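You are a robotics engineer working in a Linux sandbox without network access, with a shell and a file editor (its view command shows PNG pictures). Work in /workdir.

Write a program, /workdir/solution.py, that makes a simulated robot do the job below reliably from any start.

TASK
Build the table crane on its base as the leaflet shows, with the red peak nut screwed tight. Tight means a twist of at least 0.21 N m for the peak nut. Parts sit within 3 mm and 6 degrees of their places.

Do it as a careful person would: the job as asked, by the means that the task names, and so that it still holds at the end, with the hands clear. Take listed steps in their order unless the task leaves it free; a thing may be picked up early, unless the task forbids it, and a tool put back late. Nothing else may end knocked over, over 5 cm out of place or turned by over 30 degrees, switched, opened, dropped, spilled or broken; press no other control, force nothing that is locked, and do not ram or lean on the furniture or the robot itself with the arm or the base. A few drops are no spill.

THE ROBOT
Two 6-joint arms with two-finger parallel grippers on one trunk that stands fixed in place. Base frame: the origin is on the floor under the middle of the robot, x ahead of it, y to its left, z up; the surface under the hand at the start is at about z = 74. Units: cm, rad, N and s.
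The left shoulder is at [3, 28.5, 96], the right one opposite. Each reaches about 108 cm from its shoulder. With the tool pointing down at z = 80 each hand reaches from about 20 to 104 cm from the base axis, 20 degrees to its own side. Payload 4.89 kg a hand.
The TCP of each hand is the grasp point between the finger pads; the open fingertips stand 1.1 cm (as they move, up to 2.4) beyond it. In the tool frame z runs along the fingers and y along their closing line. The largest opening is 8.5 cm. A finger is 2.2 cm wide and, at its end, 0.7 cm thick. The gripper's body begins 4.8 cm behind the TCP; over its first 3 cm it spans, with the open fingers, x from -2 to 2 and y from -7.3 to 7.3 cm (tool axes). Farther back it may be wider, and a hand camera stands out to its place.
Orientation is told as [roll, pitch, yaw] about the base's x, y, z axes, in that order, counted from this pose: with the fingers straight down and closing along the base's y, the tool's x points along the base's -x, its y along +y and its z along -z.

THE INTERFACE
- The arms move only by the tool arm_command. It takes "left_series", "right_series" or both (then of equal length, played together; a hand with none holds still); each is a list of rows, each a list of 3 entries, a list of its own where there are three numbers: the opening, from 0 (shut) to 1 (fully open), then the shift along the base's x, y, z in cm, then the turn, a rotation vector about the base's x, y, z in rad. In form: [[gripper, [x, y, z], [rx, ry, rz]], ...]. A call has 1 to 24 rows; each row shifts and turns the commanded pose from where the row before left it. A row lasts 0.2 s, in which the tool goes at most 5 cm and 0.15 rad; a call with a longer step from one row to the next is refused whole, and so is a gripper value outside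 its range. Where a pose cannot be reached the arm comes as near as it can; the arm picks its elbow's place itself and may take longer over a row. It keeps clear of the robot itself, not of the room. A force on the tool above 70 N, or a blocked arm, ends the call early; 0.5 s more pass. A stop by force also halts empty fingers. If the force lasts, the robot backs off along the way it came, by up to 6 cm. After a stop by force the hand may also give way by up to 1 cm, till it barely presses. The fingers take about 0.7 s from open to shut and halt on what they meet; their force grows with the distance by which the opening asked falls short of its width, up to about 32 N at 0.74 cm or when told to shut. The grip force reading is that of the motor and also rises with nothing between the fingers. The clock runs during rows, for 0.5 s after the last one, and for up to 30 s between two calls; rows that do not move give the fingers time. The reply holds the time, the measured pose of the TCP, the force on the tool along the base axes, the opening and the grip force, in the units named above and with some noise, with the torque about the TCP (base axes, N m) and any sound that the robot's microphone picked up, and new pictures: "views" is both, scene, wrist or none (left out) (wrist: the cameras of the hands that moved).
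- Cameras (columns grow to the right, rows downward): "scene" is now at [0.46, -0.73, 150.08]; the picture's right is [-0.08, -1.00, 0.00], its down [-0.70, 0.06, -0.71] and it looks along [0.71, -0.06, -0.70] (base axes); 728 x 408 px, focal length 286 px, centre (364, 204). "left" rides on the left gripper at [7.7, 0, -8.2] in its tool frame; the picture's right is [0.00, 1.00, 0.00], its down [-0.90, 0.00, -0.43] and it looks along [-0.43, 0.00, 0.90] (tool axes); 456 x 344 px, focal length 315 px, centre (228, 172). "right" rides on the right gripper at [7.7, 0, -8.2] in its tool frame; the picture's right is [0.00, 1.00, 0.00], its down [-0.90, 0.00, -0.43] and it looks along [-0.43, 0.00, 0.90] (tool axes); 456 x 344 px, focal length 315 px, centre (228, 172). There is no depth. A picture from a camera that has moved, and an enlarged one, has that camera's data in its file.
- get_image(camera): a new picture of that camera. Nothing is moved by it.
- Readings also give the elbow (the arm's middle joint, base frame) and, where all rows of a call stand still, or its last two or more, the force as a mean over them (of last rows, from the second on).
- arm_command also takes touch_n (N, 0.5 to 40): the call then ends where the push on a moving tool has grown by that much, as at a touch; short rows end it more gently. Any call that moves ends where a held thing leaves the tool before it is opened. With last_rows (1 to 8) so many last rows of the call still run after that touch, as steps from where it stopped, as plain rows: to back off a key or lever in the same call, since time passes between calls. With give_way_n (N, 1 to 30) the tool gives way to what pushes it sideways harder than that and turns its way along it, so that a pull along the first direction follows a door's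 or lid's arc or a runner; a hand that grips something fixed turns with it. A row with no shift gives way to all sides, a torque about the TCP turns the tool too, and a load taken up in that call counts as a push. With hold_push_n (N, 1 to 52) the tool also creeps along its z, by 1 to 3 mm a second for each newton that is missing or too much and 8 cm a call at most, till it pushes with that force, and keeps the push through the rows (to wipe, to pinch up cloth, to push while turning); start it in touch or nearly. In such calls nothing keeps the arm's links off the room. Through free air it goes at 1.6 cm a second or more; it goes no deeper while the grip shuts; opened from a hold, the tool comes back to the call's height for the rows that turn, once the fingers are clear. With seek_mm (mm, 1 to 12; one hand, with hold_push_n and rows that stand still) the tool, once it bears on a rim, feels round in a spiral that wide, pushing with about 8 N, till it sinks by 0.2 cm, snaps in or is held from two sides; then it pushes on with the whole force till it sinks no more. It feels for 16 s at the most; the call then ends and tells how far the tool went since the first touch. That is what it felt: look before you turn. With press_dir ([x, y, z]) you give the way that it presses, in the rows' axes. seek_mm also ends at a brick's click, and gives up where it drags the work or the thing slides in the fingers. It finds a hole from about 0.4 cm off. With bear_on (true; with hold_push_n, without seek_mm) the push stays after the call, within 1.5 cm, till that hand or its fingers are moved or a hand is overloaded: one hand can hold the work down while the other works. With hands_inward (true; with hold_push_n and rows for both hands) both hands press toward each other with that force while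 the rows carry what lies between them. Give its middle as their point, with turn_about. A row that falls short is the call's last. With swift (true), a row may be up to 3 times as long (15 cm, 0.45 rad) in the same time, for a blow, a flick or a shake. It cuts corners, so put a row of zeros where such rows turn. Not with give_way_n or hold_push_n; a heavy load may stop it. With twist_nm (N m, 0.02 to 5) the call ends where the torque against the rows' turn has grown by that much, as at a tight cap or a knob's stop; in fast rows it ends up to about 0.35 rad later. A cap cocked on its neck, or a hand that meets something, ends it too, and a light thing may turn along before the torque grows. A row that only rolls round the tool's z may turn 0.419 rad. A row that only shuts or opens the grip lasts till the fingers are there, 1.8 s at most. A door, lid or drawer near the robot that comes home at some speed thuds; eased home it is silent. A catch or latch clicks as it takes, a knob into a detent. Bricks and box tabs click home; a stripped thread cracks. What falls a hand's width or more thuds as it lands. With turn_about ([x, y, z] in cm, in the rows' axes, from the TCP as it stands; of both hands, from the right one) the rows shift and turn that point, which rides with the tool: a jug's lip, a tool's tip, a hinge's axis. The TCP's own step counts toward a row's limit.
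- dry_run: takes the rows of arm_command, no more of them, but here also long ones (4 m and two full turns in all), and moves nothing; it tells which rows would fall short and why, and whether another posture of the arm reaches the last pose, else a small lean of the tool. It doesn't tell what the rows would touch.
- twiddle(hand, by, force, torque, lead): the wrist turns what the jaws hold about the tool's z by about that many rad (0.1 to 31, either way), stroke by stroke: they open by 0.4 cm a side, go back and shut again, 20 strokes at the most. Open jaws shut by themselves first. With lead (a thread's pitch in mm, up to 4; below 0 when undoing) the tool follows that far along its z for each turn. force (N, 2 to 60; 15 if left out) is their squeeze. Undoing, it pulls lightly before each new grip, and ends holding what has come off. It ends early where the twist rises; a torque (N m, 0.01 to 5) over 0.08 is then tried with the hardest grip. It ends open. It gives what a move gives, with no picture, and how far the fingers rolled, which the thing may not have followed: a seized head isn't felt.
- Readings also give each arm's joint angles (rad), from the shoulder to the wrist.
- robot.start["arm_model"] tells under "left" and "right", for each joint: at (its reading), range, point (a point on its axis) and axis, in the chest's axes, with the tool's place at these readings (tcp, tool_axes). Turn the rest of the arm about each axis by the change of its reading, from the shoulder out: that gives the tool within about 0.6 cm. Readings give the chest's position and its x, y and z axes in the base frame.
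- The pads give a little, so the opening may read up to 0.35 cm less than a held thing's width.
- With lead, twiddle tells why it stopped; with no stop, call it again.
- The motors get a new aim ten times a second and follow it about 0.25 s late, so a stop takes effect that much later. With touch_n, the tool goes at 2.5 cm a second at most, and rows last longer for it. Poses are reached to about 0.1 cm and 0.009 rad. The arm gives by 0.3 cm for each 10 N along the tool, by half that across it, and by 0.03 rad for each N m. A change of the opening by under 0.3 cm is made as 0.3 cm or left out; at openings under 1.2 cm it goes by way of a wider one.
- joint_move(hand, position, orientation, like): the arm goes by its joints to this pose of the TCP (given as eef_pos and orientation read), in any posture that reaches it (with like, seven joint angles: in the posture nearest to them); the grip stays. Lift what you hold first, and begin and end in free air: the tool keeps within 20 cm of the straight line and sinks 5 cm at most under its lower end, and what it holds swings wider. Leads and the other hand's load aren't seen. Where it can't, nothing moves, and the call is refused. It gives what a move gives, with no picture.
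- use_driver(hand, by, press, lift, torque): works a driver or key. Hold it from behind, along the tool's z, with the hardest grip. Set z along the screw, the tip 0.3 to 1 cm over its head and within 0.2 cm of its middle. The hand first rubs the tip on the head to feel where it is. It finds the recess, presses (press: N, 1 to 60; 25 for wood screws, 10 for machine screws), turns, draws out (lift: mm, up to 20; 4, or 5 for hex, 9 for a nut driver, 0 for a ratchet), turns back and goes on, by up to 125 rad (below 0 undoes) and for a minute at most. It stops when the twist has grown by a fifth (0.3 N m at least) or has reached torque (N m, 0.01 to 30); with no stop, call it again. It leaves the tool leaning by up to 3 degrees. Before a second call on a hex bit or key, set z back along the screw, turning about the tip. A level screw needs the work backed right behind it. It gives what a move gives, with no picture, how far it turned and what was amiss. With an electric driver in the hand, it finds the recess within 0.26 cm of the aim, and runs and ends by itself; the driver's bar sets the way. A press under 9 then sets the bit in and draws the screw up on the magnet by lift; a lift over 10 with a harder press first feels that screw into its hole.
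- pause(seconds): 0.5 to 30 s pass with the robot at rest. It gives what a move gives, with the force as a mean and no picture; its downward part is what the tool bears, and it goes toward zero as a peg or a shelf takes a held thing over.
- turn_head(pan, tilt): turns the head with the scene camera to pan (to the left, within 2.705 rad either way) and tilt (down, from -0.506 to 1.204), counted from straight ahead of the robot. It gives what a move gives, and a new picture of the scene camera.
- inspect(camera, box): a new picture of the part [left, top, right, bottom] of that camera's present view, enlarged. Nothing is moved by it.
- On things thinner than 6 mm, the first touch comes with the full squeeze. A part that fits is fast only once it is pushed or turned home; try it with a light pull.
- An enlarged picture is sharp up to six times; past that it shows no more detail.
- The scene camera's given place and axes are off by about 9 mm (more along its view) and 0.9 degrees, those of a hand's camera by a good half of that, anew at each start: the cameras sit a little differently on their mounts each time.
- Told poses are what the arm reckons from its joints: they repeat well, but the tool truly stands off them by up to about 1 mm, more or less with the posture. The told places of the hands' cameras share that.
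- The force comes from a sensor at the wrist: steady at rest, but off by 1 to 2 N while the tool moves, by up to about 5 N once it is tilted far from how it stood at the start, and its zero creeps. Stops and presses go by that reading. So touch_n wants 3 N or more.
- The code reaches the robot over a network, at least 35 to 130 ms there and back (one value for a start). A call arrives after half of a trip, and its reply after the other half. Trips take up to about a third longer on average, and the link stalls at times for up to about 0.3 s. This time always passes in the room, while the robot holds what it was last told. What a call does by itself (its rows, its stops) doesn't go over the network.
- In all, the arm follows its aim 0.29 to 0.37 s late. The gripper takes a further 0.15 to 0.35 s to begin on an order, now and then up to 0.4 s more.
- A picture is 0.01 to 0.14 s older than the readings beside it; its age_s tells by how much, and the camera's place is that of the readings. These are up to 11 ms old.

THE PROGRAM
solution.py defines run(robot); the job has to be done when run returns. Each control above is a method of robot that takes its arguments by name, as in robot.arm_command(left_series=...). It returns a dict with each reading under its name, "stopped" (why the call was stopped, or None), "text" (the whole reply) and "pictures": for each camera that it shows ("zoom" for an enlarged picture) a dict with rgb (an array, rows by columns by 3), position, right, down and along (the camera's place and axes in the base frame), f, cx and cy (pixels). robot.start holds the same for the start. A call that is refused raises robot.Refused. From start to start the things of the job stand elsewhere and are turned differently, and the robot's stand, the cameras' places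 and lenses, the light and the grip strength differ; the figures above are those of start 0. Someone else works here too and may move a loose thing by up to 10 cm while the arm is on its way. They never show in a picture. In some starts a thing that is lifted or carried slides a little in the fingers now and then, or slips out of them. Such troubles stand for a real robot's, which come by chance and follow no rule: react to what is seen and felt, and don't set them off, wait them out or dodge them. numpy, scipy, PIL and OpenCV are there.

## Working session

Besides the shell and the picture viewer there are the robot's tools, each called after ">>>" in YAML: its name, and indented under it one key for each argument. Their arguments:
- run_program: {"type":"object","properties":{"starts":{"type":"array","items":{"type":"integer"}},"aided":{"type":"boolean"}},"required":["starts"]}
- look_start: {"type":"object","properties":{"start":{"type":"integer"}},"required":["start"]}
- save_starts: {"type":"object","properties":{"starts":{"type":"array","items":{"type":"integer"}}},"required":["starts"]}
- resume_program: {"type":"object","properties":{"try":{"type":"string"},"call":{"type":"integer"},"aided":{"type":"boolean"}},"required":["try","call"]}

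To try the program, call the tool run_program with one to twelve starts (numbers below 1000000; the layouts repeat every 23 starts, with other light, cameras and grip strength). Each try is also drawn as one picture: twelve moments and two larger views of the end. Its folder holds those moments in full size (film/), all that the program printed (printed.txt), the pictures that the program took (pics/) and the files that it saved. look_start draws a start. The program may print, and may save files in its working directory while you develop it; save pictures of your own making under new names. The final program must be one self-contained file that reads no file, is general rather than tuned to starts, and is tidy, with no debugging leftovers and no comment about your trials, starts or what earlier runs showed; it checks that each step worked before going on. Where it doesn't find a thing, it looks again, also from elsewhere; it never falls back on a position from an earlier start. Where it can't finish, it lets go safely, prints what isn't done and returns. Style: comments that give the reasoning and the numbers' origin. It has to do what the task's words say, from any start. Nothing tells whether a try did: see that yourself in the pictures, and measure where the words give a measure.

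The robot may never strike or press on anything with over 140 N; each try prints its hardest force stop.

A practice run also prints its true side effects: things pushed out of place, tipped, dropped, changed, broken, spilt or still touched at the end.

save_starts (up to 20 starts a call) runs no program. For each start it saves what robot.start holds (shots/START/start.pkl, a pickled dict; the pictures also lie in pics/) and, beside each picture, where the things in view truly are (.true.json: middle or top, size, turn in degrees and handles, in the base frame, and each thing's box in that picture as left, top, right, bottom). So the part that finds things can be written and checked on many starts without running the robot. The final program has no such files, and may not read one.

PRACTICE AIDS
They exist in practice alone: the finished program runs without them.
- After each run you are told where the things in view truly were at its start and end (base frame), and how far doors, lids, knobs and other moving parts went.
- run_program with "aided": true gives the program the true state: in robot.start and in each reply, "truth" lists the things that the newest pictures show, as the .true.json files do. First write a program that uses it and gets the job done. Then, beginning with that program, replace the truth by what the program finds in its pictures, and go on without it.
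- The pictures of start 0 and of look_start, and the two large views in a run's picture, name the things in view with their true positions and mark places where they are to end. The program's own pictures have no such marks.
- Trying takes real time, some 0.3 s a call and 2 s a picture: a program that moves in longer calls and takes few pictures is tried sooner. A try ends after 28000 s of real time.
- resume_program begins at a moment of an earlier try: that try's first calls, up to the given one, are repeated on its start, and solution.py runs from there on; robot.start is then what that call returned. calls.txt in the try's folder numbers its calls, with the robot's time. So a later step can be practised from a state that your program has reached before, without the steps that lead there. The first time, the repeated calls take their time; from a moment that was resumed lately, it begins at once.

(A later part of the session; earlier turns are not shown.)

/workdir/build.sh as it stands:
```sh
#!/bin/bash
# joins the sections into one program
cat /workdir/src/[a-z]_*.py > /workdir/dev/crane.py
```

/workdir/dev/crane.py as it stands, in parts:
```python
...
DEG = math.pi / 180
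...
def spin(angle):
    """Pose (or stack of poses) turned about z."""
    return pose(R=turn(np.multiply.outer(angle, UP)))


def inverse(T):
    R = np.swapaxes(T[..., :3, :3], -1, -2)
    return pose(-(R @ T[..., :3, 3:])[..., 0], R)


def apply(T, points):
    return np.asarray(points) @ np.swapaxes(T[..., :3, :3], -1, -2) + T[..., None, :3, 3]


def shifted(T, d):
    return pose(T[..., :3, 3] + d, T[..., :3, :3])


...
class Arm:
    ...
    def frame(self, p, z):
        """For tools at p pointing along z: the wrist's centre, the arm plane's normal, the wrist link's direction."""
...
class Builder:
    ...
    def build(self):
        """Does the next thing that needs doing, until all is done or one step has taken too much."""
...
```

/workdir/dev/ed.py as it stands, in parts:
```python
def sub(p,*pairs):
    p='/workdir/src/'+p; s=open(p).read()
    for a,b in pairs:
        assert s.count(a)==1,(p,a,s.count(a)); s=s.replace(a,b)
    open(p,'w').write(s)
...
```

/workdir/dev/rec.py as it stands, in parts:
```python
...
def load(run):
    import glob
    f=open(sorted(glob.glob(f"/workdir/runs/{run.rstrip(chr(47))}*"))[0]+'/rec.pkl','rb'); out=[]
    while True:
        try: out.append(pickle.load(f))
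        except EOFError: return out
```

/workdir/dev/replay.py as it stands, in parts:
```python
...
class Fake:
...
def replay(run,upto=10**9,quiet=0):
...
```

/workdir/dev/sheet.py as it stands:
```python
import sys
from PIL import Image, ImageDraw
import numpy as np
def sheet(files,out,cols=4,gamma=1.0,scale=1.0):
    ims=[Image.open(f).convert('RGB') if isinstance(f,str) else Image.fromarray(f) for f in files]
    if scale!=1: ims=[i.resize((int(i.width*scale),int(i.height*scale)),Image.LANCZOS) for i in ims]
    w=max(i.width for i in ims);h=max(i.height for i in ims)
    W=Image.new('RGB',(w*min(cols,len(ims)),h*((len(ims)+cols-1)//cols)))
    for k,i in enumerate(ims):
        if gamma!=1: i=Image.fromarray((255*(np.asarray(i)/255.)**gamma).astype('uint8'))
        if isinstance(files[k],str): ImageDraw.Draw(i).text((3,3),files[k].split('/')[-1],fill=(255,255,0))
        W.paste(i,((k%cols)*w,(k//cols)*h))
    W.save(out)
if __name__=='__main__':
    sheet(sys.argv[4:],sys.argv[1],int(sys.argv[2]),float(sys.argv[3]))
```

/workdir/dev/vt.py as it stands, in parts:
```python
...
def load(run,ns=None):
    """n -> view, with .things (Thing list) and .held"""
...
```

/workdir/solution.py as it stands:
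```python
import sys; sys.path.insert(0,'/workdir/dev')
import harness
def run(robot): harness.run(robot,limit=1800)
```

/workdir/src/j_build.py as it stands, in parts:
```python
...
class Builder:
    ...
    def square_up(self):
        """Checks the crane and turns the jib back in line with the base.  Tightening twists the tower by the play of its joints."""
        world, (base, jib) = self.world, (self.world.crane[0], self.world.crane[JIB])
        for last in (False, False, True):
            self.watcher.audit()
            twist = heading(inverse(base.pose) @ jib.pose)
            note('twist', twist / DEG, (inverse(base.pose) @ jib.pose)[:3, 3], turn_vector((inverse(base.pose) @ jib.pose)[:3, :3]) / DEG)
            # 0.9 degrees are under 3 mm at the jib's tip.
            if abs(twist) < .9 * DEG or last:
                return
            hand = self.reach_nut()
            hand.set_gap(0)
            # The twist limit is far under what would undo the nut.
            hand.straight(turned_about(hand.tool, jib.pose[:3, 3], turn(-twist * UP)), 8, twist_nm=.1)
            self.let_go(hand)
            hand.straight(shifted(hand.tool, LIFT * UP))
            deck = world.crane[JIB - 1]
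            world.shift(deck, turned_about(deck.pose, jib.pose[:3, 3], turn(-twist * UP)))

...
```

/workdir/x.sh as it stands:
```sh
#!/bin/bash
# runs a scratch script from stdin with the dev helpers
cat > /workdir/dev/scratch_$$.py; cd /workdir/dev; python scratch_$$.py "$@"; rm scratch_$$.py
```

```bash
cd /workdir && cat > dev/final_err.py <<'EOF'
"""Development only: true end errors against the base's frame."""
from vt import *
import glob
def last_truth(run):
    T={}
    for name,k,r,tag in rec.load(run)[-60:]:
        if name=='get_image' and r.get('truth'):
            for x in r['truth']: T[x.get('id',x['name']+str(np.round(x['centre'][:3],0)))]=x
    return list(T.values())
if __name__=='__main__':
  for d in sorted(sum((glob.glob('/workdir/runs/%s*'%a) for a in sys.argv[1:]),[])):
    run=d.split('/')[-1]+'/'
    L=[r['truth'] for name,k,r,tag in rec.load(run) if name=='get_image' and r.get('truth')][-2:]
    X=L[0]+L[1]
    if 'show' in os.environ: print(X[0])
    b=[x for x in X if x['name']=='crane base'][-1]
    B=shifted(spin(b['yaw']*DEG if 'yaw' in b else b['turn']*DEG),np.r_[b['centre'][:2],0])
    out=[]
    for nm,at in(('hook block',(17.5,0)),('crane cab',(0,-3.9)),('peak nut',(0,0)),('crane winch',(-5.7,0)),('crane jib',(3.6,0))):
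        c=[x for x in X if x['name']==nm]
        if c: out.append('%s %s'%(nm.split()[-1],(apply(inverse(B),np.array([c[-1]['centre']]))[0,:2]-at).round(2)))
    j=[x for x in X if x['name']=='crane jib'][-1]
    print(run,*out,'twist %.1f'%((j.get('yaw',j.get('turn'))-b.get('yaw',b.get('turn'))+180)%360-180),'tilt',j['tilt'])
EOF
sed -i 's/^import glob/import glob,os/' dev/final_err.py; cd dev; show=1 python final_err.py 022_start17; python final_err.py 022 020
```

```text
{'name': 'crane base', 'centre': [69.5, -9.5, 75.9], 'size': [16.0, 13.0, 3.8], 'yaw': 0.0, 'tilt': 0, 'foot_top_z': [74.0, 77.8]}
022_start17/ block [0.  0.1] cab [ 0. -0.] nut [ 0.  -0.1] winch [-0.1 -0.1] jib [-0.  0.] twist 0.0 tilt 0
020_start12/ block [ 0.   -0.42] cab [ 0.09 -0.11] nut [ 0.09 -0.2 ] winch [ 0.09 -0.11] jib [ 0.09 -0.19] twist -1.0 tilt 0
020_start14/ block [-0.09 -0.09] cab [-0.07  0.1 ] nut [-0.1 -0. ] winch [-0.01  0.1 ] jib [-0.1   0.02] twist -1.0 tilt 0
020_start15/ block [ 0.03 -0.04] cab [-0.08 -0.02] nut [0. 0.] winch [ 0.06 -0.01] jib [ 0.02 -0.04] twist 0.0 tilt 0
020_start16/ block [ 0.03 -0.04] cab [ 0.02 -0.03] nut [0. 0.] winch [-0.06 -0.1 ] jib [-0.08 -0.03] twist 0.0 tilt 0
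020_start7/ block [0.1 0.1] cab [-0.1 -0. ] nut [0. 0.] winch [0.1 0.1] jib [-0.   0.1] twist 0.0 tilt 0
020_start9/ block [-0.11  0.12] cab [ 0.04 -0.08] nut [-0.03 -0.1 ] winch [ 0.01 -0.14] jib [-0.06 -0.04] twist 1.0 tilt 0
022_start17/ block [0.  0.1] cab [ 0. -0.] nut [ 0.  -0.1] winch [-0.1 -0.1] jib [-0.  0.] twist 0.0 tilt 0
022_start23/ block [ 0.12 -0.08] cab [-0.03 -0.01] nut [0. 0.] winch [-0.01  0.09] jib [0.04 0.03] twist 0.0 tilt 0
022_start26/ block [ 0.   -0.23] cab [0.03 0.07] nut [0.01 0.1 ] winch [0.07 0.09] jib [ 0.02 -0.04] twist -1.0 tilt 0
022_start27/ block [0.08 0.17] cab [0.01 0.05] nut [-0.05  0.09] winch [0.02 0.04] jib [-0.02  0.09] twist 0.0 tilt 0
022_start33/ block [-0.13  0.09] cab [ 0.06 -0.02] nut [-0.1   0.01] winch [-0.02 -0.  ] jib [-0.09 -0.01] twist 0.0 tilt 0
022_start41/ block [ 0.05 -0.23] cab [-0.04 -0.01] nut [0. 0.] winch [-0.02 -0.  ] jib [ 0.   -0.11] twist -1.0 tilt 0
022_start42/ block [-0.09  0.11] cab [-0.07  0.1 ] nut [-0.   0.1] winch [-0.01  0.1 ] jib [-0.1   0.12] twist 0.0 tilt 0
```

```bash
cd /workdir/dev && python err.py 022_start42,022_start23,022_start17,022_start26,022_start27,022_start33,022_start41 counterweight | cut -c1-200; awk '$1>=284' ../runs/022_start42/notes.txt | grep -v built | cut -c1-140 | head -60
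```

```text
022_start42
294 counterweight tilt 0 true-believed [0.01 0.03 0.09] 1 jib [-0.05  0.02  0.24] 2 deck [-0.1  -0.    0.11] 2
303 counterweight tilt 0 true-believed [-0.    0.01  0.05] 1 jib [-0.14 -0.01  0.34] 3 deck [-0.2  -0.01  0.11] 3
312 counterweight tilt 0 true-believed [ 0.02 -0.06  0.1 ] 0 jib [ 0.01 -0.    0.03] 0 deck [-0.1  -0.    0.01] 0
314 counterweight tilt 0 true-believed [ 0.   -0.04  0.11] 1 jib [-0.09 -0.01  0.03] 0 deck [-0.1  -0.    0.01] 0
332 counterweight tilt 0 true-believed [ 0.03 -0.05  0.06] 0 jib [-0.02 -0.02  0.23] 2 deck [-0.1  -0.    0.11] 2
341 counterweight tilt 0 true-believed [ 0.02 -0.02  0.05] 0 jib [-0.17 -0.01  0.24] 3 deck [-0.2  -0.01  0.11] 3
350 counterweight tilt 0 true-believed [ 0.01 -0.02  0.14] 1 jib [-0.09  0.03  0.04] 0 deck [-0.2  -0.01  0.11] 0
352 counterweight tilt 0 true-believed [ 0.02 -0.03  0.11] 1 jib [0.01 0.03 0.04] 0 deck [-0.1  -0.    0.01] 0
022_start23
305 counterweight tilt 1 true-believed [ 0.08 -0.07 -0.13] 0 jib [-0.01 -0.04 -0.02] 0 deck [ 0.06 -0.03 -0.09] 0
314 counterweight tilt 1 true-believed [ 0.14 -0.04 -0.11] 0 jib [-0.25 -0.05  0.37] 4 deck [-0.11 -0.14  0.11] 4
323 counterweight tilt 1 true-believed [ 0.1   0.02 -0.11] 0 jib [-0.04 -0.04 -0.06] 0 deck [ 0.11 -0.11 -0.09] 0
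325 counterweight tilt 1 true-believed [ 0.08  0.   -0.1 ] 0 jib [-0.04 -0.04 -0.06] 0 deck [ 0.11 -0.11 -0.09] 0
341 counterweight tilt 0 true-believed [-0.01 -0.04 -0.02] 1 jib [-0.05  0.   -0.06] 0 deck [ 0.11 -0.11 -0.09] 0
343 counterweight tilt 0 true-believed [0.   0.   0.01] 0 jib [-0.05  0.01 -0.06] 0 deck [ 0.11 -0.11 -0.09] 0
022_start17
292 counterweight tilt 1 true-believed [0.04 0.05 0.  ] 1 jib [-0.02 -0.08 -0.02] 0 deck [-0.03 -0.09 -0.02] 0
294 counterweight tilt 0 true-believed [0.03 0.04 0.04] 1 jib [-0.02 -0.08 -0.02] 0 deck [-0.03 -0.09 -0.02] 0
310 counterweight tilt 0 true-believed [ 0.07 -0.03  0.04] 0 jib [ 0.01 -0.16  0.03] 0 deck [-0.03 -0.09 -0.02] 0
312 counterweight tilt 1 true-believed [ 0.07 -0.03  0.04] 1 jib [ 0.02 -0.16  0.03] 0 deck [-0.03 -0.09 -0.02] 0
022_start26
329 counterweight tilt 0 true-believed [-0.01 -0.01  0.02] 0 jib [ 0.02 -0.04  0.02] 0 deck [-0.01 -0.09 -0.  ] 0
331 counterweight tilt 0 true-believed [-0.01  0.01  0.06] 0 jib [ 0.02 -0.04  0.02] 0 deck [-0.01 -0.08  0.1 ] 0
347 counterweight tilt 20 true-believed [0.09 0.05 0.  ] 1 jib [-0.06 -0.09 -0.01] 0 deck [-0.01 -0.09 -0.  ] 0
349 counterweight tilt 20 true-believed [0.07 0.03 0.05] 0 jib [ 0.04 -0.1  -0.01] 0 deck [ 0.09 -0.1   0.1 ] 0
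022_start27
314 counterweight tilt 1 true-believed [ 0.03  0.03 -0.03] 0 jib [ 0.02 -0.07  0.03] 0 deck [-0.04 -0.1  -0.03] 0
316 counterweight tilt 0 true-believed [ 0.03 -0.01  0.  ] 1 jib [ 0.02 -0.07  0.03] 0 deck [-0.04 -0.1  -0.03] 0
332 counterweight tilt 0 true-believed [ 0.01 -0.04  0.08] 1 jib [-0.05 -0.04  0.01] 0 deck [-0.04 -0.1  -0.03] 0
334 counterweight tilt 0 true-believed [0.03 0.02 0.04] 1 jib [-0.05 -0.04  0.01] 0 deck [-0.04 -0.1  -0.03] 0
022_start33
378 counterweight tilt 20 true-believed [ 0.   -0.03  0.12] 0 jib [0.02 0.16 0.09] 0 deck [ 0.02 -0.01 -0.01] 0
380 counterweight tilt 20 true-believed [-0.01 -0.01  0.04] 0 jib [0.02 0.16 0.09] 0 deck [ 0.02 -0.01 -0.01] 0
396 counterweight tilt 10 true-believed [0.03 0.   0.11] 0 jib [0.05 0.14 0.07] 0 deck [ 0.02 -0.01 -0.01] 0
398 counterweight tilt 10 true-believed [ 0.06 -0.01  0.13] 0 jib [0.05 0.14 0.07] 0 deck [ 0.02 -0.01 -0.01] 0
022_start41
319 counterweight tilt 0 true-believed [-0.01  0.03  0.01] 0 jib [-0.06  0.02  0.03] 0 deck [ 0.16  0.11 -0.04] 0
321 counterweight tilt 0 true-believed [-0.03  0.03  0.04] 0 jib [-0.06  0.02  0.03] 0 deck [ 0.16  0.11 -0.04] 0
355 counterweight tilt 0 true-believed [-0.05 -0.04  0.02] 0 jib [-0.    0.05  0.  ] 0 deck [-0.15 -0.05 -0.06] 0
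357 counterweight tilt 0 true-believed [-0.06 -0.02  0.04] 0 jib [-0.    0.05  0.  ] 0 deck [-0.15 -0.05 -0.06] 0
284   728 1545 refit counterweight 0.87 [0.06 0.04]
285   732 1549 at pick None [-0.02 -0.02 0.03]
286   733 1551 gap 2.85 2.80
289   740 1562 in hand counterweight 0.88 [-0.00 0.03 0.03] [0.08 0.01 -0.22] 2.85
291   741 1565 in hand counterweight 0.88 [-0.01 0.00 0.00] [0.01 0.01 -0.16] 2.85
292   743 1568 above [0.03 0.08 1.50]
294   746 1578 gauge 0.68 0.73 [0.03 0.03 -0.27]
294   746 1578 ease 0.45 None [0.02 0.01 0.50]
298   752 1595 in hand counterweight 0.90 [-0.00 0.01 0.00] [0.03 0.00 -0.14] 2.79
300   753 1598 in hand counterweight 0.90 [-0.01 -0.00 0.00] [0.02 0.01 -0.13] 2.79
301   755 1600 above [-0.00 0.03 1.51]
303   758 1609 gauge 0.73 0.74 [0.14 0.03 -0.37]
303   758 1609 ease 0.45 None [-0.01 0.04 0.45]
307   764 1625 in hand counterweight 0.91 [-0.01 0.00 0.02] [-0.01 -0.01 -0.09] 2.79
309   765 1629 in hand counterweight 0.92 [-0.00 -0.00 -0.01] [-0.05 0.03 -0.06] 2.79
310   767 1631 above [0.04 0.08 1.44]
312   770 1639 gauge 0.69 0.74 [0.01 0.02 -0.00]
312   770 1639 ease 0.45 None [-0.03 -0.08 0.51]
314   772 1652 gauge 0.69 0.74 [0.11 0.07 -0.01]
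314   772 1652 ease 0.15 None [-0.07 0.01 0.10]
320   781 1673 rival 0.87 0.84 4.71
320   781 1673 seated counterweight 0.87 1.42 [-0.02 0.05 0.01] [0.08 -0.16 0.14]
320   781 1674 move left counterweight True 0.36 0.00 0.00 
322   787 1682 refit counterweight 0.86 [0.09 0.02]
323   791 1685 at pick None [0.01 0.01 0.02]
324   792 1686 gap 2.79 2.80
327   799 1698 in hand counterweight 0.85 [-0.01 0.04 0.01] [-0.05 -0.05 0.06] 2.79
329   800 1702 in hand counterweight 0.72 [-0.01 -0.00 -0.00] [-0.04 0.01 0.05] 2.79
330   802 1705 above [-0.03 -0.03 1.53]
332   805 1714 gauge 0.69 0.70 [0.05 0.01 -0.25]
332   805 1714 ease 0.45 None [-0.01 0.01 0.55]
336   812 1732 in hand counterweight 0.86 [-0.01 0.00 0.02] [-0.00 -0.07 -0.01] 2.79
338   814 1737 in hand counterweight 0.76 [-0.01 0.01 -0.00] [0.00 0.01 0.02] 2.79
339   816 1739 above [0.02 0.02 1.48]
341   818 1748 gauge 0.65 0.69 [0.11 -0.00 -0.32]
341   818 1748 ease 0.45 None [-0.06 -0.00 0.54]
345   826 1768 in hand counterweight 0.86 [-0.01 -0.01 0.02] [-0.00 -0.04 -0.01] 2.79
347   827 1772 in hand counterweight 0.76 [-0.00 0.00 -0.00] [-0.03 0.01 0.04] 2.79
348   829 1775 above [0.03 -0.07 1.57]
350   832 1785 gauge 0.63 0.68 [0.11 0.02 -0.01]
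350   832 1785 ease 0.45 None [0.02 0.02 0.42]
352   835 1798 gauge 0.63 0.67 [0.02 0.02 0.01]
352   835 1798 ease 0.15 None [0.01 0.03 0.15]
357   842 1812 rival 0.86 0.67 22.72
357   842 1812 seated counterweight 0.86 1.32 [-0.05 0.03 0.03] [0.36 -0.49 0.46]
361   848 1821 twist 0.09 [-0.10 0.13 20.06] [1.22 -0.16 0.09]
```

```bash
cd /workdir && awk '$1>=55 && $1<=75' runs/022_start26/notes.txt | cut -c1-150; ./x.sh <<'EOF'
from vt import *
V=load('022_start26',range(55,76))
for n,v in V.items():
    print(n,v.tag,v.tool[:3,3],[ (x['centre'],x['yaw']) for x in v.truth if x['name']=='ballast slab'])
L=[x for x in rec.load('022_start26') if x[0]!='note']
for n in (61,62,63,64,65): print(n,L[n][0],L[n][2].get('stopped'),L[n][2]['left_eef_pos'],L[n][2]['left_finger_gap'],L[n][2]['left_wrist_force'])
EOF
```

```text
 55   133  230 push [0.05 0.01 -0.02]
 58   137  236 built base 0.87 0.79 [0.00 0.00 0.02] [-0.10 -0.03 0.02]
 58   137  236 rival 0.98 0 0.23
 58   137  236 seated slab 0.98 0.91 [0.01 0.02 0.03] [-0.14 0.19 0.14]
 58   137  236 move left slab True 0.47 0.00 0.00 
 61   144  246 refit slab 0.94 [0.05 0.00]
 62   148  251 stop  (left hand): the force on the tool changed by a [0.20 0.30 1.10]
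 62   148  251 at pick stopped in row 6 (left hand): the force on the t [0.03 -0.01 0.29]
 63   149  252 gap 0.00 3.60
 65   152  256 !! Step 2: the slab is not as wide between the fingers as it should be.
 69   158  266 guess slab 0.93 [64.34 23.58 74.79] 177.95 True
 69   158  266 tracked slab 0.93 [64.34 23.58 74.79] 177.95 True
 69   158  266 move right slab True 0.47 0.00 0.00 
 72   170  279 refit slab 0.96 [0.03 0.00]
 73   174  282 at pick None [0.04 -0.02 0.05]
 74   176  285 gap 3.60 3.60
58 look_back [82.097 -9.708 83.312] [([64.8, 30.0, 74.8], -73.0), ([82.1, -9.7, 75.8], -83.0), ([80.0, 27.5, 74.8], 68.0), ([74.1, 12.3, 74.8], 173.0)]
61 take [64.783 30.078 82.838] [([64.8, 30.0, 74.8], -73.0), ([82.1, -9.7, 75.8], -83.0), ([80.0, 27.5, 74.8], 68.0), ([74.1, 12.3, 74.8], 173.0)]
67 look_at [ 59.333  29.738 100.908] [([64.3, 23.6, 74.8], -59.0), ([82.1, -9.7, 75.8], -83.0), ([80.0, 27.5, 74.8], 68.0), ([74.1, 12.3, 74.8], 173.0)]
69 look_at [ 65.663  35.528 100.928] [([64.3, 23.6, 74.8], -59.0), ([82.1, -9.7, 75.8], -83.0), ([80.0, 27.5, 74.8], 68.0), ([74.1, 12.3, 74.8], 173.0)]
72 take [64.387 23.632 82.842] [([64.3, 23.6, 74.8], -59.0), ([82.1, -9.7, 75.8], -83.0), ([80.0, 27.5, 74.8], 68.0), ([74.1, 12.3, 74.8], 173.0)]Traceback (most recent call last):
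  File "/workdir/dev/scratch_9666.py", line 6, in <module>
    for n in (61,62,63,64,65): print(n,L[n][0],L[n][2].get('stopped'),L[n][2]['left_eef_pos'],L[n][2]['left_finger_gap'],L[n][2]['left_wrist_force'])
                                                                      ~~~~~~~^^^^^^^^^^^^^^^^
KeyError: 'left_eef_pos'
```

```bash
cd /workdir && python - <<'EOF'
import sys; sys.path.insert(0,'dev')
from ed import *
sub('j_build.py',("""            # 0.9 degrees are under 3 mm at the jib's tip.
            if abs(twist) < .9 * DEG or last:""","""            # 0.6 degrees are 2 mm at the jib's tip.
            if abs(twist) < .6 * DEG or last:"""))
EOF
./build.sh; cp solution.py dev/stub.py; python dev/strip.py solution.py; cat > dev/smoke.py <<'EOF'
"""Development only: the stripped program against recorded replies."""
import sys; sys.path.insert(0,'/workdir/dev'); sys.path.insert(0,'/workdir')
import replay, solution
r=replay.Fake(sys.argv[1])
try: solution.run(r)
except replay.End as e: print('END',e)
print(r.n,len(r.L))
EOF
python dev/smoke.py 022_start27; grep -n -i -E "note|debug|trial|start [0-9]" solution.py | head
```

```text
2627 lines; longest 148 ; over 130: 27
Step 8: the deck has left the fingers.
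The crane is built and its nut is tight.
344 344
2262:        """Notes what a trouble means for the steps that follow."""
```

>>> run_program:
  starts: [25,28,29,31,34,36,70]

```text
start 25: the program ran to its end; ended at 920 s after 375 calls; force stops 0; side effects: none; picture: runs/023_start25/film.png
truly, at the start (base frame, cm): crane base middle [81.1, -1.2, 75.9], turned -82.0 degrees; ballast slab middle [83.3, 14.9, 74.8], turned 164.0 degrees; ballast slab middle [80.9, 28.6, 74.8], turned 4.0 degrees; ballast slab middle [63.8, -13.0, 74.8], turned -26.0 degrees; ballast slab middle [67.1, -2.7, 74.8], turned 66.0 degrees; mast section middle [78.4, -36.7, 77.3], turned 9.0 degrees; mast section middle [67.6, -26.8, 77.3], turned 164.0 degrees; mast section middle [76.6, -29.2, 77.3], turned 31.0 degrees; slewing deck middle [82.0, -16.5, 76.7], turned 9.0 degrees; crane jib middle [92.8, -7.4, 75.1], turned -92.0 degrees; crane cab middle [87.1, -25.3, 75.5], turned -66.0 degrees; counterweight middle [93.7, 16.8, 75.5], turned -78.0 degrees; counterweight middle [100.0, 16.2, 75.5], turned -132.0 degrees; crane winch middle [74.4, 15.4, 75.5], turned 63.0 degrees; hook block middle [91.6, -41.2, 74.9], turned 170.0 degrees; peak nut middle [65.9, -36.0, 75.3], turned -36.0 degrees
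truly, at the end (base frame, cm): crane base middle [81.1, -1.2, 75.9], turned -82.0 degrees; ballast slab middle [81.9, -7.0, 77.4], turned 98.0 degrees; ballast slab middle [80.3, 4.5, 77.4], turned 98.0 degrees; ballast slab middle [80.2, 4.5, 75.8], turned -82.0 degrees; ballast slab middle [81.9, -6.9, 75.8], turned 98.0 degrees; mast section middle [81.1, -1.2, 89.7], turned 9.0 degrees; mast section middle [81.1, -1.2, 78.9], turned -172.0 degrees; mast section middle [81.1, -1.2, 84.3], turned 9.0 degrees; slewing deck middle [79.8, -1.4, 94.5], turned -80.0 degrees; crane jib middle [81.6, -4.7, 95.2], turned -82.0 degrees; crane cab middle [77.3, -1.8, 95.6], turned -81.0 degrees; counterweight middle [79.8, 7.7, 96.0], turned -82.0 degrees; counterweight middle [79.6, 9.5, 96.0], turned -82.0 degrees; crane winch middle [80.2, 4.6, 96.0], turned 98.0 degrees; hook block middle [83.5, -18.4, 93.4], turned -174.0 degrees; peak nut middle [81.1, -1.1, 98.5], turned -178.0 degrees
The crane is built and its nut is tight.

start 28: the program ran to its end; ended at 957 s after 374 calls; force stops 0; side effects: none; picture: runs/023_start28/film.png
truly, at the start (base frame, cm): crane base middle [65.9, -2.3, 75.9], turned -88.0 degrees; ballast slab middle [67.6, 15.8, 74.8], turned 169.0 degrees; ballast slab middle [79.3, 15.0, 74.8], turned 85.0 degrees; ballast slab middle [68.4, 41.6, 74.8], turned 59.0 degrees; ballast slab middle [77.4, 25.1, 74.8], turned -168.0 degrees; mast section middle [66.1, -39.0, 77.3], turned 97.0 degrees; mast section middle [102.1, -24.1, 77.3], turned 107.0 degrees; mast section middle [93.6, -26.1, 77.3], turned 110.0 degrees; slewing deck middle [92.8, -12.4, 76.7], turned -157.0 degrees; crane jib middle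 [93.9, 18.7, 75.1], turned 86.0 degrees; crane cab middle [78.0, -8.7, 75.5], turned -50.0 degrees; counterweight middle [65.9, 26.3, 75.5], turned -154.0 degrees; counterweight middle [101.1, 38.2, 75.5], turned 29.0 degrees; crane winch middle [59.6, 43.1, 75.5], turned -136.0 degrees; hook block middle [83.4, -18.8, 74.9], turned 82.0 degrees; peak nut middle [81.5, 1.2, 75.3], turned 44.0 degrees
truly, at the end (base frame, cm): crane base middle [65.9, -2.3, 75.9], turned -88.0 degrees; ballast slab middle [66.1, -8.1, 77.4], turned 92.0 degrees; ballast slab middle [66.1, -8.1, 75.8], turned 92.0 degrees; ballast slab middle [65.7, 3.5, 75.8], turned 92.0 degrees; ballast slab middle [65.6, 3.5, 77.4], turned -88.0 degrees; mast section middle [65.9, -2.3, 78.9], turned 91.0 degrees; mast section middle [65.8, -2.3, 89.7], turned 92.0 degrees; mast section middle [65.8, -2.3, 84.3], turned 91.0 degrees; slewing deck middle [64.5, -2.3, 94.5], turned -87.0 degrees; crane jib middle [66.0, -5.9, 95.2], turned -88.0 degrees; crane cab middle [61.9, -2.5, 95.6], turned -87.0 degrees; counterweight middle [65.5, 6.7, 96.0], turned 92.0 degrees; counterweight middle [65.4, 8.5, 96.0], turned -88.0 degrees; crane winch middle [65.6, 3.4, 96.0], turned 93.0 degrees; hook block middle [66.5, -19.8, 93.4], turned -168.0 degrees; peak nut middle [65.8, -2.3, 98.5], turned 29.0 degrees
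Step 3: the slab is not as wide between the fingers as it should be.
The crane is built and its nut is tight.

start 29: the program ran to its end; ended at 956 s after 393 calls; force stops 0; side effects: none; picture: runs/023_start29/film.png
truly, at the start (base frame, cm): crane base middle [73.3, 3.8, 75.9], turned -180.0 degrees; ballast slab middle [66.6, 45.0, 74.8], turned -157.0 degrees; ballast slab middle [77.7, 34.5, 74.8], turned 7.0 degrees; ballast slab middle [81.6, 18.4, 74.8], turned -61.0 degrees; ballast slab middle [100.3, 30.6, 74.8], turned 97.0 degrees; mast section middle [78.0, -37.2, 77.3], turned -60.0 degrees; mast section middle [67.8, -8.6, 77.3], turned 171.0 degrees; mast section middle [98.0, -30.8, 77.3], turned 86.0 degrees; slewing deck middle [76.1, -26.2, 76.7], turned 110.0 degrees; crane jib middle [92.3, -0.5, 75.1], turned -91.0 degrees; crane cab middle [63.8, -35.8, 75.5], turned 3.0 degrees; counterweight middle [87.3, 26.7, 75.5], turned -50.0 degrees; counterweight middle [62.8, 25.3, 75.5], turned -120.0 degrees; crane winch middle [90.5, 20.6, 75.5], turned 121.0 degrees; hook block middle [76.3, -14.9, 74.9], turned -154.0 degrees; peak nut middle [86.0, 3.6, 75.3], turned 83.0 degrees
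truly, at the end (base frame, cm): crane base middle [73.3, 3.8, 75.9], turned -180.0 degrees; ballast slab middle [79.1, 3.8, 75.8], turned -179.0 degrees; ballast slab middle [67.6, 3.8, 77.4], turned 1.0 degrees; ballast slab middle [67.6, 3.8, 75.8], turned -179.0 degrees; ballast slab middle [79.2, 3.9, 77.4], turned 0.0 degrees; mast section middle [73.4, 3.8, 84.3], turned -89.0 degrees; mast section middle [73.4, 3.8, 78.9], turned -180.0 degrees; mast section middle [73.4, 3.8, 89.7], turned 91.0 degrees; slewing deck middle [73.4, 5.1, 94.5], turned -179.0 degrees; crane jib middle [69.9, 3.8, 95.2], turned -179.0 degrees; crane cab middle [73.4, 7.7, 95.6], turned 1.0 degrees; counterweight middle [84.2, 4.0, 96.0], turned 1.0 degrees; counterweight middle [82.4, 4.0, 96.0], turned -179.0 degrees; crane winch middle [79.2, 3.9, 96.0], turned -179.0 degrees; hook block middle [56.0, 3.6, 93.4], turned 74.0 degrees; peak nut middle [73.4, 3.8, 98.5], turned -172.0 degrees
Step 4: the slab has left the fingers.
Step 10: the nut has left the fingers.
The crane is built and its nut is tight.

start 31: the program ran to its end; ended at 906 s after 375 calls; force stops 0; side effects: none; picture: runs/023_start31/film.png
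truly, at the start (base frame, cm): crane base middle [80.7, 4.0, 75.9], turned -178.0 degrees; ballast slab middle [65.7, 33.9, 74.8], turned 16.0 degrees; ballast slab middle [65.8, -2.8, 74.8], turned 145.0 degrees; ballast slab middle [63.1, 18.7, 74.8], turned -155.0 degrees; ballast slab middle [66.1, 52.1, 74.8], turned 144.0 degrees; mast section middle [82.5, -15.3, 77.3], turned 178.0 degrees; mast section middle [100.6, -14.9, 77.3], turned 161.0 degrees; mast section middle [77.2, -35.2, 77.3], turned -151.0 degrees; slewing deck middle [71.1, -14.0, 76.7], turned -81.0 degrees; crane jib middle [93.1, 12.8, 75.1], turned -91.0 degrees; crane cab middle [75.4, -22.6, 75.5], turned 25.0 degrees; counterweight middle [76.5, 31.4, 75.5], turned 9.0 degrees; counterweight middle [77.1, 37.3, 75.5], turned 17.0 degrees; crane winch middle [88.4, 34.7, 75.5], turned 4.0 degrees; hook block middle [95.1, -27.7, 74.9], turned 11.0 degrees; peak nut middle [90.0, -13.1, 75.3], turned -43.0 degrees
truly, at the end (base frame, cm): crane base middle [80.7, 4.0, 75.9], turned -178.0 degrees; ballast slab middle [86.5, 4.2, 77.4], turned 2.0 degrees; ballast slab middle [74.9, 3.8, 75.8], turned -178.0 degrees; ballast slab middle [74.9, 3.8, 77.4], turned -178.0 degrees; ballast slab middle [86.5, 4.2, 75.8], turned 3.0 degrees; mast section middle [80.7, 4.0, 78.9], turned -178.0 degrees; mast section middle [80.8, 4.0, 89.7], turned -177.0 degrees; mast section middle [80.7, 4.0, 84.3], turned -178.0 degrees; slewing deck middle [80.7, 5.3, 94.5], turned -177.0 degrees; crane jib middle [77.2, 3.9, 95.2], turned -178.0 degrees; crane cab middle [80.6, 7.9, 95.6], turned 1.0 degrees; counterweight middle [91.5, 4.3, 96.0], turned 2.0 degrees; counterweight middle [89.8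, 4.3, 96.0], turned 1.0 degrees; crane winch middle [86.5, 4.2, 96.0], turned 2.0 degrees; hook block middle [63.3, 3.5, 93.4], turned 103.0 degrees; peak nut middle [80.8, 4.0, 98.5], turned -156.0 degrees
Step 5: the mast is no longer where it was.
The crane is built and its nut is tight.

start 34: the program ran to its end; ended at 826 s after 348 calls; force stops 0; side effects: none; picture: runs/023_start34/film.png
truly, at the start (base frame, cm): crane base middle [77.7, -3.0, 75.9], turned -96.0 degrees; ballast slab middle [62.7, -9.1, 74.8], turned 59.0 degrees; ballast slab middle [70.9, 17.9, 74.8], turned 2.0 degrees; ballast slab middle [80.0, 20.1, 74.8], turned -60.0 degrees; ballast slab middle [65.5, 3.5, 74.8], turned 177.0 degrees; mast section middle [65.9, -19.1, 77.3], turned 25.0 degrees; mast section middle [76.2, -19.8, 77.3], turned 13.0 degrees; mast section middle [70.5, -53.2, 77.3], turned 65.0 degrees; slewing deck middle [81.0, -48.0, 76.7], turned 31.0 degrees; crane jib middle [91.9, -8.0, 75.1], turned -104.0 degrees; crane cab middle [77.5, -34.3, 75.5], turned 131.0 degrees; counterweight middle [63.0, 18.7, 75.5], turned 80.0 degrees; counterweight middle [59.6, 11.1, 75.5], turned 68.0 degrees; crane winch middle [64.5, 31.6, 75.5], turned -33.0 degrees; hook block middle [67.8, -33.9, 74.9], turned -76.0 degrees; peak nut middle [69.1, -39.9, 75.3], turned 21.0 degrees
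truly, at the end (base frame, cm): crane base middle [77.7, -3.0, 75.9], turned -96.0 degrees; ballast slab middle [77.0, -8.7, 75.8], turned 84.0 degrees; ballast slab middle [77.1, -8.8, 77.4], turned -96.0 degrees; ballast slab middle [78.3, 2.8, 75.8], turned -97.0 degrees; ballast slab middle [78.3, 2.8, 77.4], turned 83.0 degrees; mast section middle [77.6, -2.9, 89.7], turned -6.0 degrees; mast section middle [77.6, -2.9, 84.3], turned -7.0 degrees; mast section middle [77.7, -3.0, 78.9], turned 83.0 degrees; slewing deck middle [76.3, -2.8, 94.5], turned -96.0 degrees; crane jib middle [77.3, -6.5, 95.2], turned -97.0 degrees; crane cab middle [73.8, -2.5, 95.6], turned 84.0 degrees; counterweight middle [78.9, 7.7, 96.0], turned 83.0 degrees; counterweight middle [78.6, 6.0, 96.0], turned -97.0 degrees; crane winch middle [78.4, 2.8, 96.0], turned -96.0 degrees; hook block middle [75.7, -20.2, 93.4], turned -176.0 degrees; peak nut middle [77.7, -2.9, 98.5], turned -105.0 degrees
Step 4: the slab is not as wide between the fingers as it should be.
The crane is built and its nut is tight.

start 36: the program ran to its end; ended at 913 s after 375 calls; force stops 0; side effects: none; picture: runs/023_start36/film.png
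truly, at the start (base frame, cm): crane base middle [75.8, -5.2, 75.9], turned 178.0 degrees; ballast slab middle [70.0, 9.3, 74.8], turned 23.0 degrees; ballast slab middle [71.3, 19.6, 74.8], turned 99.0 degrees; ballast slab middle [61.5, -5.8, 74.8], turned -157.0 degrees; ballast slab middle [68.6, 38.5, 74.8], turned 46.0 degrees; mast section middle [84.3, -19.6, 77.3], turned 69.0 degrees; mast section middle [95.4, -17.1, 77.3], turned -30.0 degrees; mast section middle [70.6, -19.6, 77.3], turned -99.0 degrees; slewing deck middle [72.5, -43.0, 76.7], turned 39.0 degrees; crane jib middle [94.4, 5.2, 75.1], turned -77.0 degrees; crane cab middle [95.1, -28.8, 75.5], turned 25.0 degrees; counterweight middle [82.6, 18.5, 75.5], turned -146.0 degrees; counterweight middle [82.4, 26.0, 75.5], turned -127.0 degrees; crane winch middle [76.9, 14.2, 75.5], turned -2.0 degrees; hook block middle [61.5, -42.0, 74.9], turned -64.0 degrees; peak nut middle [90.6, -38.4, 75.3], turned -141.0 degrees
truly, at the end (base frame, cm): crane base middle [75.8, -5.2, 75.9], turned 178.0 degrees; ballast slab middle [70.0, -5.1, 77.4], turned -2.0 degrees; ballast slab middle [70.0, -5.0, 75.8], turned -2.0 degrees; ballast slab middle [81.6, -5.4, 75.8], turned 178.0 degrees; ballast slab middle [81.6, -5.4, 77.4], turned -2.0 degrees; mast section middle [75.8, -5.2, 84.3], turned 88.0 degrees; mast section middle [75.8, -5.2, 89.7], turned -91.0 degrees; mast section middle [75.8, -5.2, 78.9], turned -92.0 degrees; slewing deck middle [75.8, -3.9, 94.5], turned 179.0 degrees; crane jib middle [72.2, -5.1, 95.2], turned 178.0 degrees; crane cab middle [75.8, -1.3, 95.6], turned 179.0 degrees; counterweight middle [86.5, -5.5, 96.0], turned 178.0 degrees; counterweight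 middle [84.7, -5.5, 96.0], turned -1.0 degrees; crane winch middle [81.4, -5.4, 96.0], turned -2.0 degrees; hook block middle [58.2, -4.6, 93.4], turned 99.0 degrees; peak nut middle [75.8, -5.2, 98.5], turned 145.0 degrees
Step 12: the cab is not as wide between the fingers as it should be.
Step 15: it is not clear how the counterweight sits in the fingers.
The crane is built and its nut is tight.

start 70: the program ran to its end; ended at 962 s after 376 calls; force stops 0; side effects: none; picture: runs/023_start70/film.png
truly, at the start (base frame, cm): crane base middle [82.5, -6.6, 75.9], turned -79.0 degrees; ballast slab middle [73.8, 12.8, 74.8], turned -109.0 degrees; ballast slab middle [64.0, 34.2, 74.8], turned -38.0 degrees; ballast slab middle [67.2, -19.8, 74.8], turned 77.0 degrees; ballast slab middle [63.9, 21.6, 74.8], turned 157.0 degrees; mast section middle [65.8, -33.4, 77.3], turned 51.0 degrees; mast section middle [87.6, -47.7, 77.3], turned 172.0 degrees; mast section middle [75.9, -46.2, 77.3], turned -88.0 degrees; slewing deck middle [63.2, -3.9, 76.7], turned 156.0 degrees; crane jib middle [96.8, -8.1, 75.1], turned 94.0 degrees; crane cab middle [87.5, -30.5, 75.5], turned -102.0 degrees; counterweight middle [86.0, 16.3, 75.5], turned -92.0 degrees; counterweight middle [88.7, 6.1, 75.5], turned 165.0 degrees; crane winch middle [79.8, 20.2, 75.5], turned 71.0 degrees; hook block middle [88.7, -23.9, 74.9], turned -127.0 degrees; peak nut middle [76.8, -29.3, 75.3], turned 114.0 degrees
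truly, at the end (base frame, cm): crane base middle [82.5, -6.6, 75.9], turned -79.0 degrees; ballast slab middle [83.6, -12.2, 77.4], turned -79.0 degrees; ballast slab middle [81.5, -0.9, 77.4], turned -79.0 degrees; ballast slab middle [83.6, -12.3, 75.8], turned 101.0 degrees; ballast slab middle [81.4, -0.8, 75.8], turned 101.0 degrees; mast section middle [82.5, -6.6, 89.7], turned 102.0 degrees; mast section middle [82.5, -6.6, 78.9], turned -170.0 degrees; mast section middle [82.5, -6.6, 84.3], turned -79.0 degrees; slewing deck middle [81.2, -6.8, 94.5], turned -78.0 degrees; crane jib middle [83.2, -10.1, 95.2], turned -79.0 degrees; crane cab middle [78.7, -7.4, 95.6], turned -78.0 degrees; counterweight middle [80.7, 2.2, 96.0], turned -79.0 degrees; counterweight middle [80.4, 4.0, 96.0], turned 102.0 degrees; crane winch middle [81.4, -1.0, 96.0], turned -79.0 degrees; hook block middle [85.8, -23.7, 93.4], turned -176.0 degrees; peak nut middle [82.5, -6.6, 98.5], turned 141.0 degrees
Step 9: as the jib sits in the fingers, the hand has no room at its place.
Step 10: the nut is no longer where it was.
The crane is built and its nut is tight.
```

```bash
cd /workdir && mkdir -p keep && cp solution.py keep/solution_023.py && cp -r src keep/src_023
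ls runs/023_start36 runs/023_start36/film
```

```text
runs/023_start36:
calls.txt
film
film.png
pics
printed.txt
solution.py

runs/023_start36/film:
00_0s.png
01_25s.png
02_65s.png
03_101s.png
04_129s.png
05_189s.png
06_239s.png
07_333s.png
08_452s.png
09_601s.png
10_826s.png
11_913s.png
```

View /workdir/runs/023_start36/film.png

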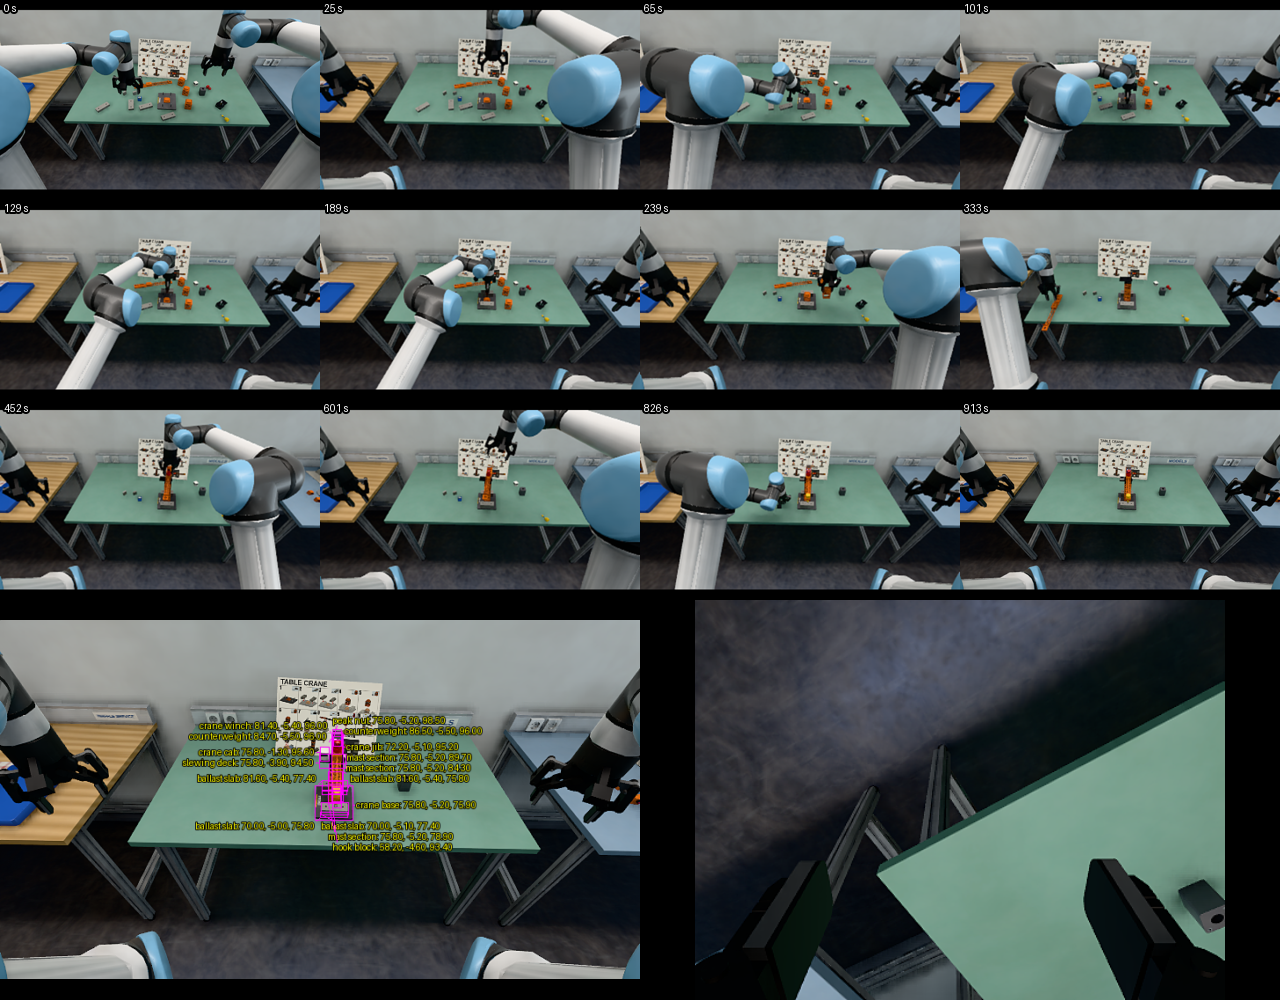

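```bash
cd /workdir; ls pics | head -80; ls runs | head -20
```

```text
lf.png
o.png
o18.png
o2.png
s_base.png
s_cab.png
s_cw.png
s_deck.png
s_g.png
s_hook.png
s_jib.png
s_mast.png
s_misc.png
s_nut.png
s_slab.png
s_stand.png
s_winch.png
sheet0.png
sheet1.png
002_start0
003_start0
004_start0
005_start1
006_start19
007_start1
008_start1
009_start24
009_start47
010_start47
011_start10
011_start11
011_start13
011_start18
011_start2
011_start3
011_start5
011_start8
012_start2
013_start2
```

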